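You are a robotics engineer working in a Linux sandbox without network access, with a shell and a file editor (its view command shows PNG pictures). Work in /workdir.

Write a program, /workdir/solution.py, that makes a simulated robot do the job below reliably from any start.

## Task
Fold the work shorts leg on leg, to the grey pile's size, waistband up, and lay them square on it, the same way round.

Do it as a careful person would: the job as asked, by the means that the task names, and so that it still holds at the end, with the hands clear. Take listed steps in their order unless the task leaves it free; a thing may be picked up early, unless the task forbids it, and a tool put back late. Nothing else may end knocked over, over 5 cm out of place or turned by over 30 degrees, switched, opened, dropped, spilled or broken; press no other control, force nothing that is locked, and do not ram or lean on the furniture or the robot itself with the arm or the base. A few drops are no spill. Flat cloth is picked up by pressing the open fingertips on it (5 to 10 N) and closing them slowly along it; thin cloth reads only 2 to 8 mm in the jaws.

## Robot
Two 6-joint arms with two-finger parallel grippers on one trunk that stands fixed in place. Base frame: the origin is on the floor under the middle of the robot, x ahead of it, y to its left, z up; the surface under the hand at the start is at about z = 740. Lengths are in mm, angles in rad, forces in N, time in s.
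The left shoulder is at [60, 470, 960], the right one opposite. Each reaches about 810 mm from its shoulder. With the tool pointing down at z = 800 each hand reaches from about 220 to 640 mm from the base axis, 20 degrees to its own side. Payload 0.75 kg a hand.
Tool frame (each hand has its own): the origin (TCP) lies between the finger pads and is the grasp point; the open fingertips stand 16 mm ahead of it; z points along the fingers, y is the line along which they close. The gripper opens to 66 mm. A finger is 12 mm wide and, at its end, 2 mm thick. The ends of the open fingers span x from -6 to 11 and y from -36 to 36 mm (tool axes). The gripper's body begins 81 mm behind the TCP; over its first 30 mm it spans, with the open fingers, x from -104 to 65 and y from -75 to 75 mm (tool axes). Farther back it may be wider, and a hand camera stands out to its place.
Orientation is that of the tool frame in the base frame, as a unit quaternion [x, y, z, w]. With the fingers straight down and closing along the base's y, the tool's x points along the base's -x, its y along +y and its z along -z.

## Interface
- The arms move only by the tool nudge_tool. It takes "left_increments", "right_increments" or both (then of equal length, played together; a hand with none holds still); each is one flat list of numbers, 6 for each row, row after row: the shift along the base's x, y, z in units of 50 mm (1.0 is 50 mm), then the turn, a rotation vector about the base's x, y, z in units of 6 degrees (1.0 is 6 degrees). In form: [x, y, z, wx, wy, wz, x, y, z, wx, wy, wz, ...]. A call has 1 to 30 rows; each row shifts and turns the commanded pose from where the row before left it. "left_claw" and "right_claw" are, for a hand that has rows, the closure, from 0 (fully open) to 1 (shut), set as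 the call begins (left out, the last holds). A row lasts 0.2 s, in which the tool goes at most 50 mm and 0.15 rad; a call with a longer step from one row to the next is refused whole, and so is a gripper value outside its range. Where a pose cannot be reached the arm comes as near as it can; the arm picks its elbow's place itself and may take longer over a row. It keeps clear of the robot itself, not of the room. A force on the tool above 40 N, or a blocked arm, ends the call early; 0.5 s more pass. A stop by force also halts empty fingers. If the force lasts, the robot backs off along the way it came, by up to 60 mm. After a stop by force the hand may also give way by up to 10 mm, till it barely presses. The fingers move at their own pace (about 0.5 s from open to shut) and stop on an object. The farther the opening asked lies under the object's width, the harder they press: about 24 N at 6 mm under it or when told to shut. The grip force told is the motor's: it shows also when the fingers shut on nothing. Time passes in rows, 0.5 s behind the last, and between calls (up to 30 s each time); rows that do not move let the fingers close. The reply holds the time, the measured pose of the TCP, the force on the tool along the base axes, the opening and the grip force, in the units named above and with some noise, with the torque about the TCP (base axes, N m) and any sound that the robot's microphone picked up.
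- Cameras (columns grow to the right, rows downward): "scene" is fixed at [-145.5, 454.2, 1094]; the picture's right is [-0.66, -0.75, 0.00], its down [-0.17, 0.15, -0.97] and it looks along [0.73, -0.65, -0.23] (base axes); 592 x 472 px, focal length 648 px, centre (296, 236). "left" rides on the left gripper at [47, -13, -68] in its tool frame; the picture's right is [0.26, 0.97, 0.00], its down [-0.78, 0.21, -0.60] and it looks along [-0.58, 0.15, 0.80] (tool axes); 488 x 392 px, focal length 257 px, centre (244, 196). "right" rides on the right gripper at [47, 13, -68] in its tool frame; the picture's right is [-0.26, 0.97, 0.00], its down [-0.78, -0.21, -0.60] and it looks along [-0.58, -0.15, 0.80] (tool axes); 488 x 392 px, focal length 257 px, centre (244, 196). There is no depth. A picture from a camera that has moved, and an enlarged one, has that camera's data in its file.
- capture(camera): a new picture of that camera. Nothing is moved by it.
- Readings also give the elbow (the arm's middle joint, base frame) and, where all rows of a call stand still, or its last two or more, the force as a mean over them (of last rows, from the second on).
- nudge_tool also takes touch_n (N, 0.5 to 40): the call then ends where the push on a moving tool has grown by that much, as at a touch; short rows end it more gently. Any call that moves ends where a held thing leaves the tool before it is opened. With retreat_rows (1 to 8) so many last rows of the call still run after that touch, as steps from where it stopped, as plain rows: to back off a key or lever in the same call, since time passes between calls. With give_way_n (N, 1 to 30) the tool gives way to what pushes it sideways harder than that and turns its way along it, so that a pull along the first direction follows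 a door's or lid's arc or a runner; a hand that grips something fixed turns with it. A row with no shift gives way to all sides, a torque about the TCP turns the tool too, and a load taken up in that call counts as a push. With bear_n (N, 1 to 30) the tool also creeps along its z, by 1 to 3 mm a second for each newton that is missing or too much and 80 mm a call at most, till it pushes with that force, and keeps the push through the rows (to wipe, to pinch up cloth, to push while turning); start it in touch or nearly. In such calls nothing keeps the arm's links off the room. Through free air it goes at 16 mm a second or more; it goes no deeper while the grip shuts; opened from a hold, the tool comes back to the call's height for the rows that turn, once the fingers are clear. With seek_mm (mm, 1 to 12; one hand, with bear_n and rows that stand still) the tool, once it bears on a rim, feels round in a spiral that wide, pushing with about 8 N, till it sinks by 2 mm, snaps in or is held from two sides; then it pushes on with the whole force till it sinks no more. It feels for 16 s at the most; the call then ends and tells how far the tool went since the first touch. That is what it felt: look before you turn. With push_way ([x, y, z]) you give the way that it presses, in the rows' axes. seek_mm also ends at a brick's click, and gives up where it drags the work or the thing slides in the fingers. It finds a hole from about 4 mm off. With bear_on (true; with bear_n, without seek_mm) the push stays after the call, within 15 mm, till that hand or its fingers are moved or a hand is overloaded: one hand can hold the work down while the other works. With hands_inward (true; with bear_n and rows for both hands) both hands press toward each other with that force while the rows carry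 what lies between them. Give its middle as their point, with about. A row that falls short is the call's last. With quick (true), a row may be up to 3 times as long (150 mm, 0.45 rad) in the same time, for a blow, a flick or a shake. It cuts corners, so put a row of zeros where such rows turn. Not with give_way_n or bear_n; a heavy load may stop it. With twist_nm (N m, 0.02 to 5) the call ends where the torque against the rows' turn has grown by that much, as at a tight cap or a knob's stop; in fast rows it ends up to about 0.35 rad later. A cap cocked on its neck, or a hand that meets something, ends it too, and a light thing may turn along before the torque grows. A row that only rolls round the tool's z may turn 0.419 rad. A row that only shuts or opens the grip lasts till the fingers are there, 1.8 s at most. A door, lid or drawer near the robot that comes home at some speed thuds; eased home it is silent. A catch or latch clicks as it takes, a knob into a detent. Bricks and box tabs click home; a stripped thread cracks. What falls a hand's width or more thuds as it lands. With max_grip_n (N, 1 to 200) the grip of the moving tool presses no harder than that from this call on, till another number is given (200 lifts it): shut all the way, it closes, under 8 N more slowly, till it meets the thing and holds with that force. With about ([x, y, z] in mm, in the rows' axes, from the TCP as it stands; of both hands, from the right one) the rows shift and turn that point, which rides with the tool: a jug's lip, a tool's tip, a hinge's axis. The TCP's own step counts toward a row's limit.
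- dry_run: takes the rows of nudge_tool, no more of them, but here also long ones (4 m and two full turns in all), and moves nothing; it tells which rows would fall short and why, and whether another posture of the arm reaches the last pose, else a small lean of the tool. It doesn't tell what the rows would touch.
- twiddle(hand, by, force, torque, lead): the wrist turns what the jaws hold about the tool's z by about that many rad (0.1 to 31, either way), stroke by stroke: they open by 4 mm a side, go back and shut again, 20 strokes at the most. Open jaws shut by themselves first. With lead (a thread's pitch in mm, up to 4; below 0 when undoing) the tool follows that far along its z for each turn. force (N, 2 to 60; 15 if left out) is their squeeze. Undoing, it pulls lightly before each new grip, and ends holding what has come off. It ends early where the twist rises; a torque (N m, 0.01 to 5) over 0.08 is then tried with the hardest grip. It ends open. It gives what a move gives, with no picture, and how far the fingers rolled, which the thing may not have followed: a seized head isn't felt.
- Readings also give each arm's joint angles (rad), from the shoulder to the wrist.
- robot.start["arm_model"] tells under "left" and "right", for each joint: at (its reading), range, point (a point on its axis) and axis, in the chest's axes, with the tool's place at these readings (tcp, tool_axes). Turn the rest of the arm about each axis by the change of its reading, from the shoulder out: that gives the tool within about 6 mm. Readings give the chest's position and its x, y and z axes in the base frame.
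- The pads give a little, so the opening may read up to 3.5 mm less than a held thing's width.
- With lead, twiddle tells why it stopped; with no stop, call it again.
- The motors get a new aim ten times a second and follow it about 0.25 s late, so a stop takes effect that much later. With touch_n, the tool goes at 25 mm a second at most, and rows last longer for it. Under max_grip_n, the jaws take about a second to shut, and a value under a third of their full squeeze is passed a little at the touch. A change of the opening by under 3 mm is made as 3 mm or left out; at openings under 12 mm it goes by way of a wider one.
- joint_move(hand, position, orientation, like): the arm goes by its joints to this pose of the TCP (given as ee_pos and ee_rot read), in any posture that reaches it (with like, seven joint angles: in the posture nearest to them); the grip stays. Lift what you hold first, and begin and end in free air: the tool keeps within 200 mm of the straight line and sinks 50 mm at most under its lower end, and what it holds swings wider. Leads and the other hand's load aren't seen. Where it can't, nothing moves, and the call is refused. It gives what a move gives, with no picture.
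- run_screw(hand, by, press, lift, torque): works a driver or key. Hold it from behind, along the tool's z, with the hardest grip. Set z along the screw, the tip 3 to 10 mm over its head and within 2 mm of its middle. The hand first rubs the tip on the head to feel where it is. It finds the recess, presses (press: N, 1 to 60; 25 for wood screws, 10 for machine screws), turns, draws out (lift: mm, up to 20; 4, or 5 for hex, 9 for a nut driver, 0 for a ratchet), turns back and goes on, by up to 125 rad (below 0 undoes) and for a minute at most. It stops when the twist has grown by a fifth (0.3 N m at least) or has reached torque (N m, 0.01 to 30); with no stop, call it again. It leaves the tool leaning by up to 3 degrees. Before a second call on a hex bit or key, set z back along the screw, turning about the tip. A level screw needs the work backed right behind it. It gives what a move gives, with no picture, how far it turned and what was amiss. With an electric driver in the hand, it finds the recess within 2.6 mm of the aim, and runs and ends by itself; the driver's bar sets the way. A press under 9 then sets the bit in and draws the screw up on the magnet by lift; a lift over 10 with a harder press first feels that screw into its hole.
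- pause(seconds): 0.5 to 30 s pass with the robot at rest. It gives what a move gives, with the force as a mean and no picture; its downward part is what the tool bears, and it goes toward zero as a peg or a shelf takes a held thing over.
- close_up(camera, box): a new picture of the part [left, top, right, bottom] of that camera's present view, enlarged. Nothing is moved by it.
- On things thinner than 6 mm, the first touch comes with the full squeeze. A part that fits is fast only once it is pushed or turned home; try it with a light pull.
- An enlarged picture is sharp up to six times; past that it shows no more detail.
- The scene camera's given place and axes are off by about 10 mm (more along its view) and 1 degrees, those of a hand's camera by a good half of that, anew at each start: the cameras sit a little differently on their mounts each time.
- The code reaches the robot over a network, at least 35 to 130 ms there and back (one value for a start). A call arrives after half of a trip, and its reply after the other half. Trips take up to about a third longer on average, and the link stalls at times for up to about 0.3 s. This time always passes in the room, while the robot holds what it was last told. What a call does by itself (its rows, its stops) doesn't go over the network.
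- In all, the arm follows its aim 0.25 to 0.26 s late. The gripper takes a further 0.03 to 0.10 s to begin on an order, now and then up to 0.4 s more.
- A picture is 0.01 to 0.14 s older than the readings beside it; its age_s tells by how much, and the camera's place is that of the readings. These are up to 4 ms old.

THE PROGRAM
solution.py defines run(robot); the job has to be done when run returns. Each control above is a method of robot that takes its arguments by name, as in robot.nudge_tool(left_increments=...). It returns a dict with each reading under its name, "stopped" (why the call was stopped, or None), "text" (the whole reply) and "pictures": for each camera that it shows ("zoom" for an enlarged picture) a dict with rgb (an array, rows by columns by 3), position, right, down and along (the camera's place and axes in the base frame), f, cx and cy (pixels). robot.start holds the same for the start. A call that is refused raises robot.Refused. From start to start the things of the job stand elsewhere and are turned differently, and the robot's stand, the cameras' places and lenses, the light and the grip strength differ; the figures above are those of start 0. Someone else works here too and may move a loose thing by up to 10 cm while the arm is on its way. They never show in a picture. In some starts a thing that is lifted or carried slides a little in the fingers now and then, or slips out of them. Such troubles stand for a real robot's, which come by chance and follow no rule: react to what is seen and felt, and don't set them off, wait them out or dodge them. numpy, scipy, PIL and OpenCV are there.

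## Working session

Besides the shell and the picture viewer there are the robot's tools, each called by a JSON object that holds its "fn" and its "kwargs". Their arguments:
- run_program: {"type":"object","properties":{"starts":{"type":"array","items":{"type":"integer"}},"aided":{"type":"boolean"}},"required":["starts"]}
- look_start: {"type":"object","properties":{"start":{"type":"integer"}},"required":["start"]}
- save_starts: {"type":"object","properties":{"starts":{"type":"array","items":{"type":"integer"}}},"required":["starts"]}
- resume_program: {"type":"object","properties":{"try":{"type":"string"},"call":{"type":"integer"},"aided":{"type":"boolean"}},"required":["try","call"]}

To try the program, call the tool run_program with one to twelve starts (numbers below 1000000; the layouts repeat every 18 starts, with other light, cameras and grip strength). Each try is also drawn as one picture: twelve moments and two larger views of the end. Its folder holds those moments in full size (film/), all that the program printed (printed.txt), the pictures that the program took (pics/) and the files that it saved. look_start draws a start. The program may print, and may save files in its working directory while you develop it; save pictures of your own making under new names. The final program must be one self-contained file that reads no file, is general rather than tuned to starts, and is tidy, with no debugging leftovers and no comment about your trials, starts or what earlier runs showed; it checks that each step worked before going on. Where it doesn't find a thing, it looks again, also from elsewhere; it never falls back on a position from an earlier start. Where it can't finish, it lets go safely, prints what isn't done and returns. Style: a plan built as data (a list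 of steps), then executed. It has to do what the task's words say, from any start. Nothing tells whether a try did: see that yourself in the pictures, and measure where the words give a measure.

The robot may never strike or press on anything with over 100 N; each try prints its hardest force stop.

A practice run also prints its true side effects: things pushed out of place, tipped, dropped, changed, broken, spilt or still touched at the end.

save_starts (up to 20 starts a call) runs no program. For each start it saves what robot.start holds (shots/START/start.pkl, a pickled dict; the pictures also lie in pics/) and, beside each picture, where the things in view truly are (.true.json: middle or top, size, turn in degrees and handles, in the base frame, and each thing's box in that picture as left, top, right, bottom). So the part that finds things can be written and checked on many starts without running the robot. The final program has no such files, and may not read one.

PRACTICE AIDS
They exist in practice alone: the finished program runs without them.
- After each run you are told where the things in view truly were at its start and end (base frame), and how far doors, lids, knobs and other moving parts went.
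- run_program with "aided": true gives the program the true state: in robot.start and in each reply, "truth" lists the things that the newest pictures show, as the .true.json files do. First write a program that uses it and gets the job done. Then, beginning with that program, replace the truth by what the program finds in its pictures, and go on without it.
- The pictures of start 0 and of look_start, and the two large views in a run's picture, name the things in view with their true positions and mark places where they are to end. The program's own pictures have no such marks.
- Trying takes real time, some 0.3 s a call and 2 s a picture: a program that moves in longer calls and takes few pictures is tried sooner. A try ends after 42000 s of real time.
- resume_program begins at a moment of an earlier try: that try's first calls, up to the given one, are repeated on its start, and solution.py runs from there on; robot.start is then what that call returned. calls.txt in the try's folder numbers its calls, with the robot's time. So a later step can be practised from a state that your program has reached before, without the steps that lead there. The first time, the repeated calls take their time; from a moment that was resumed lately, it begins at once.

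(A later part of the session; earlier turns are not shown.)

View /workdir/tmp/m2.png

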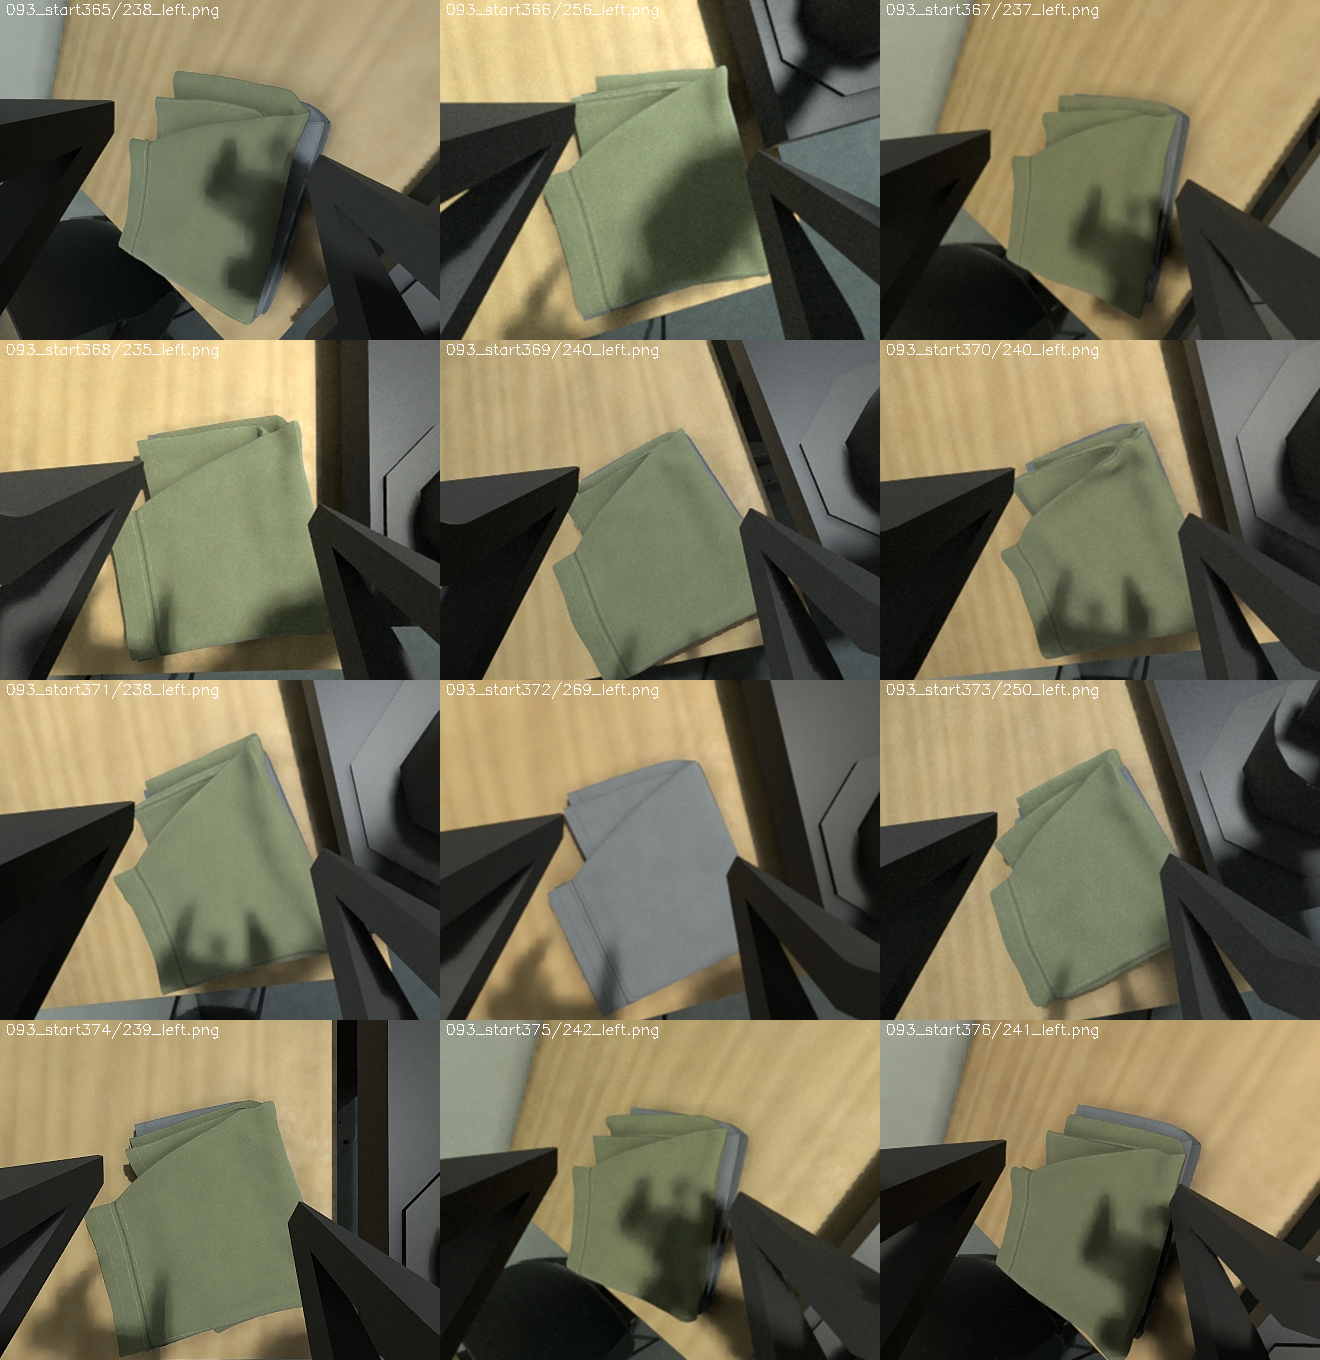

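View /workdir/tmp/m1.png

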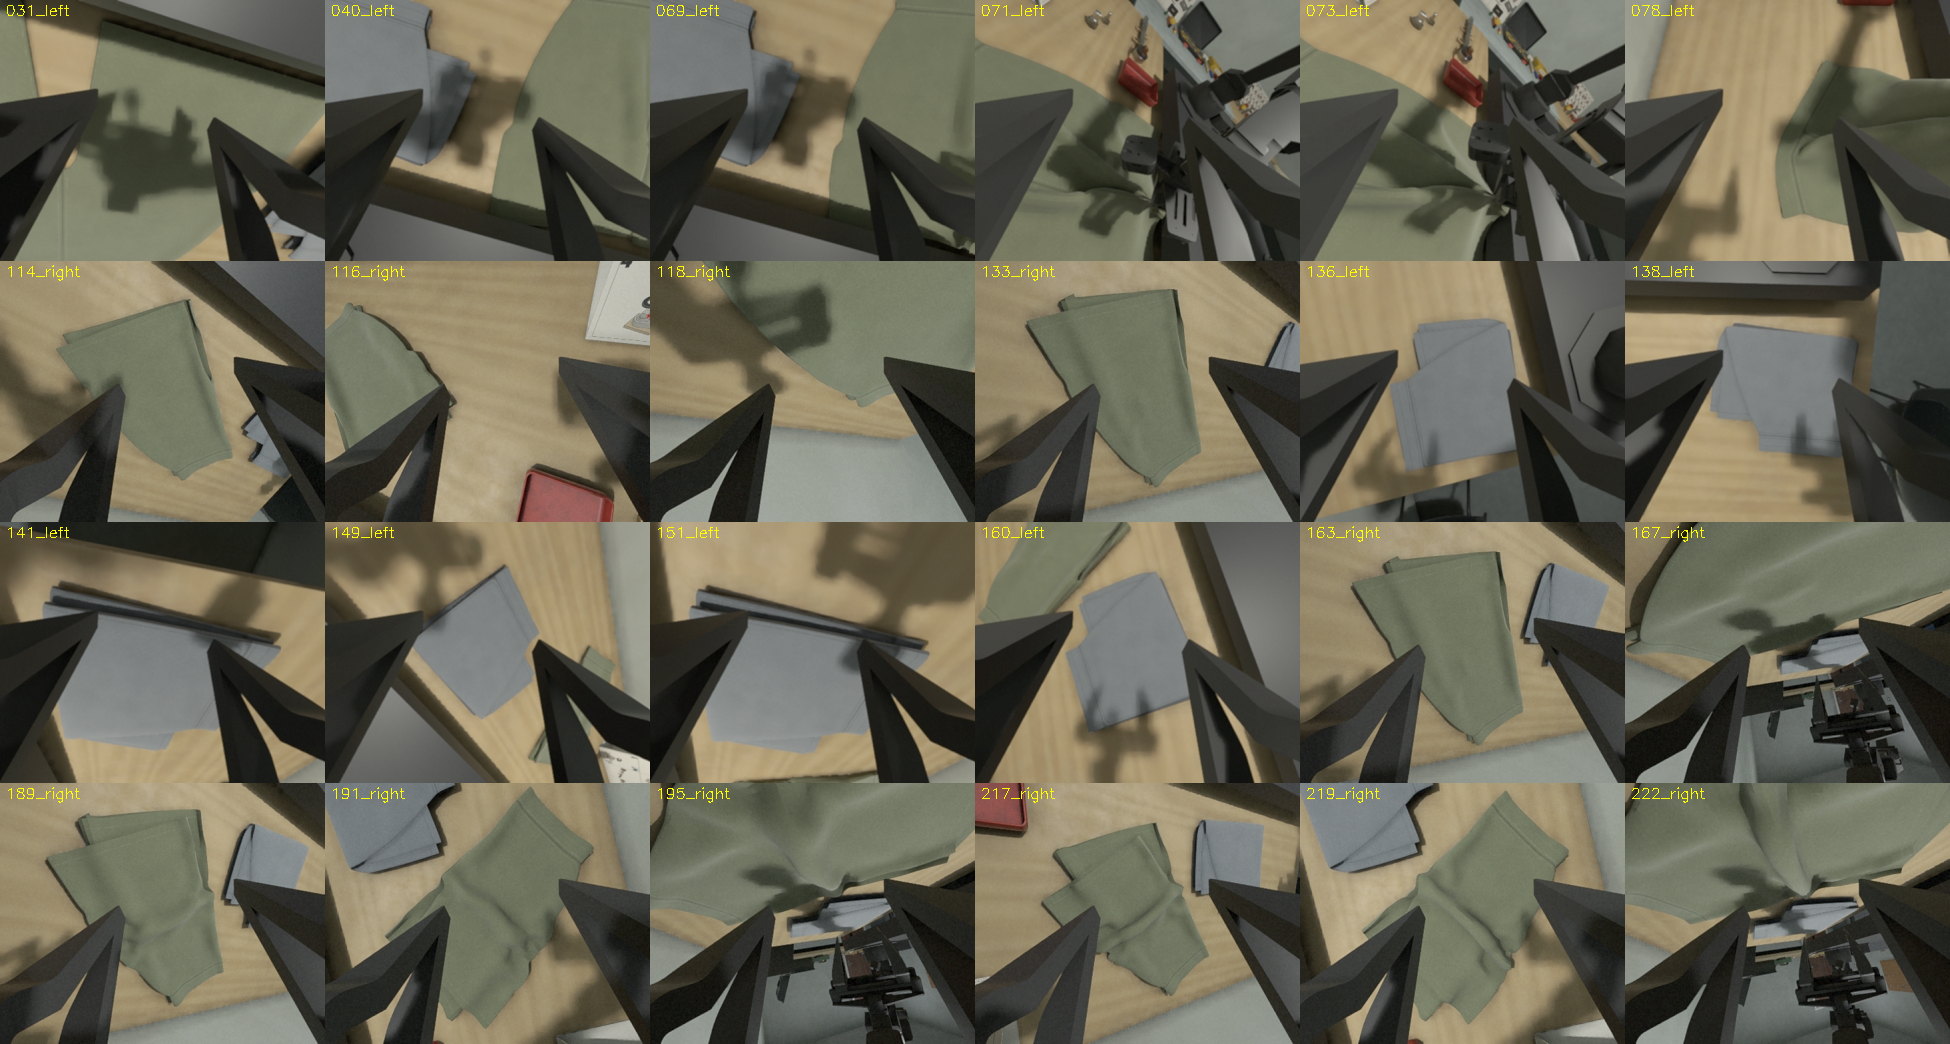

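```bash
cd /workdir; cmp solution.py dev/sol.py; wc dev/sol.py; sed -n 1,330p dev/sol.py
```

```text
 1238  7798 64476 dev/sol.py
"""Folds the work shorts leg on leg and stacks them, waistband up, on the grey pile.

The shorts are lifted by their middle line, so that the legs hang back to back, and laid down on
their side. They are then lifted by the second fold line and draped on the pile. That takes both
hands, and only the left one reaches the pile, so the pile is slid to the middle of the bench for
it and slid back afterwards.

Lengths are in mm and angles in degrees, joint angles in rad. A pose is (fingertip middle,
rotation) in the base frame, corrected for the arm's own errors, which are measured first.
"""
from collections import namedtuple
from contextlib import suppress
from itertools import product

import cv2
import numpy as np
from scipy.optimize import least_squares
from scipy.sparse.csgraph import connected_components
from scipy.spatial import cKDTree
from scipy.spatial.transform import Rotation

LEFT, RIGHT = "left", "right"
HANDS = (LEFT, RIGHT)
SIDE = {LEFT: -1, RIGHT: 1}
OTHER = {LEFT: RIGHT, RIGHT: LEFT}
SHOULDER = {LEFT: np.array([60.0, 470, 960]), RIGHT: np.array([60.0, -470, 960])}
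REST = {LEFT: (330, 470, 1000), RIGHT: (330, -400, 1000)}
UPPER_ARM, FOREARM, WRIST_TO_TCP, ELBOW_OFFSET = 305.9, 300.0, 200.0, 0.1974
TIP, UP = np.array([0.0, 0, 16]), np.array([0.0, 0, 1])
PRESS_DOWN = {"push_way": [0, 0, -1]}

BENCH, CLOTH, PILE_EDGE, PILE_TOP = 740.0, 744.0, 762.0, 772.0
LENGTH = 480.0          # hem to waistband
WAIST = 394.0           # along the waistband of the open shorts
FOLDED_LENGTH = 270.0   # waistband to the second fold
RIDGE = 407.0           # between the two grips on the middle line
LEG_GAP = 62.0          # between the legs, where they are pinched
LEG_EDGE = 306.0        # middle line to a leg's outer edge, near the hem
HALF_OPENING = 33.0
PILE_HALF_SIZE = (139.0, 158.5)

# Outlines, anticlockwise. The shorts' origin is the middle of the hem, with x toward the waistband.
RIGHT_HALF = [(189, 0), (186, -7), (176, -13), (140, -20), (60, -29), (0, -35), (0, -317), (100, -306),
              (170, -297), (188, -286), (210, -283), (240, -278), (280, -269), (320, -256), (360, -240),
              (400, -221), (435, -201), (450, -198), (480, -197)]
OPEN_OUTLINE = RIGHT_HALF + [(x, -y) for x, y in RIGHT_HALF[:0:-1]]
HALVED_OUTLINE = RIGHT_HALF + [(480, 0)]
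PILE_OUTLINE = [(136, 151), (-128, 151), (-131, 100), (-135, 0), (-138, -112), (-125, -127), (-100, -139),
                (-50, -147), (0, -150), (51, -151), (52, -138), (66, -135), (67, -56), (85, -44),
                (110, -38), (137, -36)]
FOLDED_OUTLINE = [(131, 153), (-139, 149), (-138, -133), (-50, -141), (50, -148), (72, -135), (72, -60), (95, -46),
                  (135, -38), (131, 50)]

# Where the open fingers may stand in the left camera's picture; the right one is its mirror image.
FINGER_ZONES = [[(0, 82), (165, 88), (186, 150), (76, 392), (0, 392)],
                [(330, 134), (488, 198), (488, 392), (330, 392), (294, 195)]]
# Calibration views: camera place, the spot looked at, and the bearing of the picture's lower edge.
SURVEY_VIEWS = {
    RIGHT: [((400, -60, 1150), (420, 0), 200), ((350, -250, 1050), (400, -150), 180),
            ((450, -130, 1020), (430, -130), -90), ((250, -60, 1030), (430, 0), 10),
            ((420, -120, 1150), (420, -100), 90)],
    LEFT: [((400, 250, 1150), (400, 200), 180), ((350, 150, 1050), (400, 150), -90),
           ((250, 130, 1030), (430, 60), -10), ((450, 150, 1020), (430, 130), 90),
           ((400, 100, 1120), (420, 0), 150)],
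}
# Expected size of an arm's errors: six joint zeros, camera turn, camera shift, focal length in percent.
ERROR_SIZE = np.array([2.0] * 6 + [0.6] * 3 + [6.0] * 3 + [1.0])
# How the pile is pushed, by the way along y: the slant at which it travels, the fingers' skew and lean to that,
# their distance from its middle, and their range along its edge.
Edge = namedtuple("Edge", "slant skew lean distance least most")
PUSHED_EDGE = {-1: Edge(-1, 0, 0, 162, -55, 45), 1: Edge(-12, 5, 20, 162, -35, 30)}
PLATFORM_CLEAR = 192.0  # the least x at which the pile stays off the robot's platform


class Unfinished(Exception):
    """A step did not work and cannot be put right."""


# ---------------------------------------------------------------- geometry

def unit(vector):
    return np.asarray(vector, float) / np.linalg.norm(vector)


def heading(angle):
    return np.array([np.cos(np.radians(angle)), np.sin(np.radians(angle)), 0.0])


def bearing(vector):
    return np.degrees(np.arctan2(vector[1], vector[0]))


def wrapped(angle):
    return (angle + 180) % 360 - 180


def at_height(point, z):
    return np.array([point[0], point[1], z], float)


def level_distance(a, b):
    return np.hypot(a[0] - b[0], a[1] - b[1])


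def turned(points, angle):
    """Plane points turned about the origin."""
    c, s, _ = heading(angle)
    return np.asarray(points, float) @ np.array([[c, s], [-s, c]])


class Frame:
    """A place and a turn on the bench."""

    def __init__(self, x, y, angle):
        self.origin, self.angle = np.array([x, y], float), angle
        self.ahead, self.left = heading(angle), heading(angle + 90)

    @classmethod
    def through(cls, local, point, angle):
        """The frame with this turn in which `point` has the coordinates `local`."""
        return cls(*(np.asarray(point)[:2] - turned(local, angle)), angle)

    def at(self, x, y, z=CLOTH):
        return at_height(self.to_base([x, y]), z)

    def to_base(self, points):
        return self.origin + turned(points, self.angle)

    def to_local(self, points):
        return turned(np.asarray(points)[..., :2] - self.origin, -self.angle)


# ---------------------------------------------------------------- arm model

def leaned(rotation, lean, toward):
    """The rotation tipped so that the fingers point by `lean` toward a bearing."""
    return Rotation.from_rotvec(np.radians(lean) * heading(toward - 90)) * rotation


def fingers_down(yaw, lean=0):
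    """Jaws level and closing across the bearing `yaw`, fingers pointing by `lean` along it."""
    return leaned(Rotation.from_euler("z", yaw, degrees=True) * Rotation.from_quat([0, 1, 0, 0]), lean, yaw)


def solve_joints(hand, tip, rotation):
    """The six joint angles for a pose, and the distance from the shoulder to the wrist."""
    tool = rotation.as_matrix()
    wrist = tip - (WRIST_TO_TCP + TIP[2]) * tool[:, 2] - SHOULDER[hand]
    stretch = np.linalg.norm(wrist)
    d = np.clip(stretch, 50, UPPER_ARM + FOREARM - 0.01)
    waist, rise = np.arctan2(wrist[1], wrist[0]), np.arcsin(wrist[2] / stretch)
    upper = rise + np.arccos((UPPER_ARM ** 2 + d * d - FOREARM ** 2) / (2 * UPPER_ARM * d))
    fore = rise - np.arccos((FOREARM ** 2 + d * d - UPPER_ARM ** 2) / (2 * FOREARM * d))
    shoulder = np.pi / 2 - upper - ELBOW_OFFSET
    m = Rotation.from_euler("ZY", [waist, -fore]).as_matrix().T @ np.c_[tool[:, 2], tool[:, 1], -tool[:, 0]]
    return np.array([waist, shoulder, np.pi / 2 - fore - shoulder, np.arctan2(m[1, 0], -m[2, 0]),
                     np.arccos(np.clip(m[0, 0], -1, 1)), np.arctan2(m[0, 1], m[0, 2])]), stretch


def joint_axes(hand, q):
    """Direction and a point of each joint's axis."""
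    waist = Rotation.from_euler("z", q[0])
    upper = np.pi / 2 - q[1] - ELBOW_OFFSET
    elbow = SHOULDER[hand] + UPPER_ARM * waist.apply([np.cos(upper), 0, np.sin(upper)])
    fore = waist * Rotation.from_euler("YX", [q[1] + q[2] - np.pi / 2, q[3]])
    across, along = waist.apply([0, 1, 0]), fore.apply([1, 0, 0])
    wrist = elbow + FOREARM * along
    directions = [(0, 0, 1), across, across, along, fore.apply([0, 1, 0]),
                  fore.apply([np.cos(q[4]), 0, -np.sin(q[4])])]
    return np.array(directions), np.array([SHOULDER[hand], SHOULDER[hand], elbow, wrist, wrist, wrist])


def joint_shift(axes, offsets):
    """The turn and shift that the tool undergoes when the joints move on by these angles."""
    turn, shift = np.eye(3), np.zeros(3)
    steps = Rotation.from_rotvec(axes[0] * np.radians(offsets)[:, None]).as_matrix()
    for step, point in zip(steps[::-1], axes[1][::-1]):
        turn, shift = step @ turn, step @ (shift - point) + point
    return turn, shift


def read_joints(hand, reply):
    j, side = reply[hand + "_joint angles"], SIDE[hand]
    return np.array([side * j[0], j[1], j[3], side * j[4], j[5], side * j[6]])


def reachable(hand, tip, rotation, stretch_limit=582):
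    q, stretch = solve_joints(hand, tip, rotation)
    return (stretch < stretch_limit and -1.7 < q[1] < 1.17 and 0.1 < q[2] < 2.95
            and abs(q[3]) < 2.9 and 0.2 < q[4] < 2.08 and abs(q[5]) < 2.95)


def hands_gap(one, other):
    """Roughly the room between two grippers at these poses."""
    balls = np.array([[0, 0, -20, 40], [-50, 0, -112, 70], [25, 0, -100, 75], [0, 0, -200, 50]])
    first, second = (tip + rotation.apply(balls[:, :3]) for tip, rotation in (one, other))
    return (np.linalg.norm(first[:, None] - second, axis=2) - balls[:, 3] - balls[:, 3:]).min()


def stretched(hand, tip, rotation):
    """The pose, leaned away from the shoulder no more than is needed to reach it."""
    tip = np.asarray(tip, float)
    for lean in range(0, 80, 2):
        candidate = leaned(rotation, lean, bearing(tip - SHOULDER[hand]))
        q, stretch = solve_joints(hand, tip, candidate)
        if stretch < 584 and q[4] < 2.05:
            break
    return tip, candidate


def level_grip(hand, point, yaw, leans=range(0, 50, 2), skews=(0,)):
    """The rotation with level jaws that reaches a point on the bench, as near the first lean and skew as can be."""
    options = sorted(product(leans, skews), key=lambda o: abs(o[0] - leans[0]) + 0.7 * abs(o[1]))
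    for lean, skew in options:
        if reachable(hand, at_height(point, BENCH), fingers_down(yaw + skew, lean), 586):
            return fingers_down(yaw + skew, lean)
    return None


def carrying(hand, tip, yaw, least_lean, least_roll):
    """A pose for holding the fold line across the bearing `yaw`, leaned along that line as little as can be."""
    options = product(range(int(least_lean), 70, 2), np.arange(least_roll, 48, 2))
    for lean, roll in sorted(options, key=lambda o: o[0] + 0.3 * o[1]):
        rotation = leaned(fingers_down(yaw + 90 * SIDE[hand], lean), roll, yaw)
        if solve_joints(hand, tip, rotation)[1] < 584:
            return tip, rotation
    return None


def camera_mount(hand):
    """The camera's place from the fingertips, and its right, down and along, in tool axes."""
    side = SIDE[hand]
    along = unit([-0.577, -0.15 * side, 0.802])
    down = unit(np.cross(along, [-0.26 * side, 0.966, 0]))
    return np.array([47, 13 * side, -68]) - TIP, np.c_[np.cross(down, along), down, along]


def camera_pose(hand, place, spot, spin):
    """The pose from which the camera at `place` looks at a spot on the bench."""
    offset, mount = camera_mount(hand)
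    along = unit(at_height(spot, CLOTH) - place)
    right = unit(np.cross(heading(spin), along))
    rotation = Rotation.from_matrix(np.c_[right, np.cross(along, right), along] @ mount.T)
    return np.asarray(place) - rotation.apply(offset), rotation


# ---------------------------------------------------------------- pictures

def finger_mask(hand):
    mask = cv2.fillPoly(np.zeros((392, 488), "u1"), [np.array(zone) for zone in FINGER_ZONES], 1) > 0
    return mask if hand == LEFT else mask[:, ::-1]


def hues(rgb):
    """Red and blue relative to green, and the brightness, all as logarithms."""
    red, green, blue = np.log(cv2.GaussianBlur(rgb.astype("f4"), (0, 0), 1.0) + 2).transpose(2, 0, 1)
    return np.array([red - green, blue - green, green])


def wood_tint(views):
    """The wood's hue in one camera, as the redder of the commonest pair of hues that differ like wood and shorts."""
    red, blue, light = np.hstack([view.hues[:, ~finger_mask(view.hand)] for view in views])
    lit = light > np.percentile(light, 25)
    counts = cv2.GaussianBlur(np.histogram2d(red[lit], blue[lit], 240, [(-1.2, 1.2)] * 2)[0], (0, 0), 2)
    pairs = counts * np.roll(counts, (19, -7), (0, 1))
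    return np.array(np.unravel_index(pairs.argmax(), pairs.shape)) / 100 - 1.2


def colour_masks(hand, hue, tint):
    """Wood, green cloth and grey cloth, told apart by their hue relative to the wood's."""
    red, blue, light = hue[0] - tint[0], hue[1] - tint[1], hue[2]
    tan = (red > -0.08) & (red < 0.25) & (abs(blue) < 0.2) & (light > np.percentile(light, 55))
    if tan.sum() < 300:
        wood = 0, 0, np.percentile(light, 95)
    else:
        tan &= red > np.percentile(red[tan], 85) - 0.07
        wood = [np.median(channel[tan]) for channel in (red, blue, light)]
    red, blue, light = red - wood[0], blue - wood[1], light - wood[2]
    zones = finger_mask(hand)
    fingers = cv2.dilate((zones & ((light < -1.15) | (blue > 0.23))).astype("u1"), np.ones((5, 5), "u1")) > 0
    masks = {"wood": (red > -0.11) & (red < 0.2) & (blue < 0.2) & (light > -2.2) & ~fingers,
             "green": ((red <= -0.11) & (red > -0.45) & (blue < 0.23) & (blue + red < 0.03)
                       & (light > -2.3) & ~fingers),
             "grey": (red < -0.08) & (red > -0.42) & (blue > 0.25) & (light > -1.6) & ~zones}
    return {name: cv2.morphologyEx(mask.astype("u1"), cv2.MORPH_OPEN, np.ones((3, 3), "u1"))
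            for name, mask in masks.items()}


def border_pixels(inside, outside):
    """Pixels where one mask borders on another, with their outward normals."""
    _, labels, stats, _ = cv2.connectedComponentsWithStats(inside)
    inside = inside * (stats[:, 4] > 400)[labels].astype("u1")
    rows, columns = np.nonzero(inside > cv2.erode(inside, cv2.getStructuringElement(cv2.MORPH_CROSS, (3, 3))))
    smooth = cv2.GaussianBlur(inside.astype("f4"), (0, 0), 2.5)
    normals = -np.c_[cv2.Sobel(smooth, -1, 1, 0)[rows, columns], cv2.Sobel(smooth, -1, 0, 1)[rows, columns]]
    normals /= np.linalg.norm(normals, axis=1, keepdims=True) + 1e-9
    pixels, keep = np.c_[columns, rows].astype(float), np.ones(len(rows), bool)
    for mask, step in ((outside, 3), (outside, 6), (inside, -3), (inside, -6)):
        probes = np.rint(pixels + normals * step).astype(int) + 6
        keep &= np.pad(mask, 6)[probes[:, 1], probes[:, 0]] > 0
    return (pixels + 0.5 + 0.45 * normals)[keep], normals[keep]


def fingertip_pixels(views):
    """The corner of each fingertip, from the dark shape that stays put in all of a hand's pictures."""
    mirror = views[0].hand == RIGHT
    light = np.max([cv2.GaussianBlur(view.rgb[..., 1].astype("f4"), (0, 0), 0.8) for view in views], 0)
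    light = light[:, ::-1] if mirror else light
    dark = light < (np.median(light[200:300, 20:80]) + np.median(light[60:180, 200:290])) / 2
    labels = cv2.connectedComponents(cv2.morphologyEx(dark.astype("u1"), cv2.MORPH_OPEN, np.ones((3, 3), "u1")))[1]
    corners = []
    for (left, top, right, bottom), way in (((90, 60, 220, 230), (0.7, -0.7)), ((280, 100, 400, 260), (-0.25, -0.97))):
        window = labels[top:bottom, left:right]
        rows, columns = np.nonzero(window == np.bincount(window[window > 0], minlength=1).argmax())
        pixels = np.c_[columns + left, rows + top] + 0.5
        reach = pixels @ way
        corners.append(pixels[reach > reach.max() - 1].mean(0) + 2 * np.array(way))
    return np.array([(488 - u if mirror else u, v) for u, v in corners])


class View:
    """A picture of a hand's camera, with the arm's readings at that moment."""

    def __init__(self, hand, picture, reply):
        self.hand, self.rgb, self.focal = hand, picture["rgb"], picture["f"]
        self.centre = np.array([picture["cx"], picture["cy"]])
        self.place = np.array(picture["position"], float)
        self.axes = np.c_[picture["right"], picture["down"], picture["along"]]
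        self.tool = Rotation.from_quat(reply[hand + "_ee_rot"]).as_matrix()
        self.joints = joint_axes(hand, read_joints(hand, reply))
```

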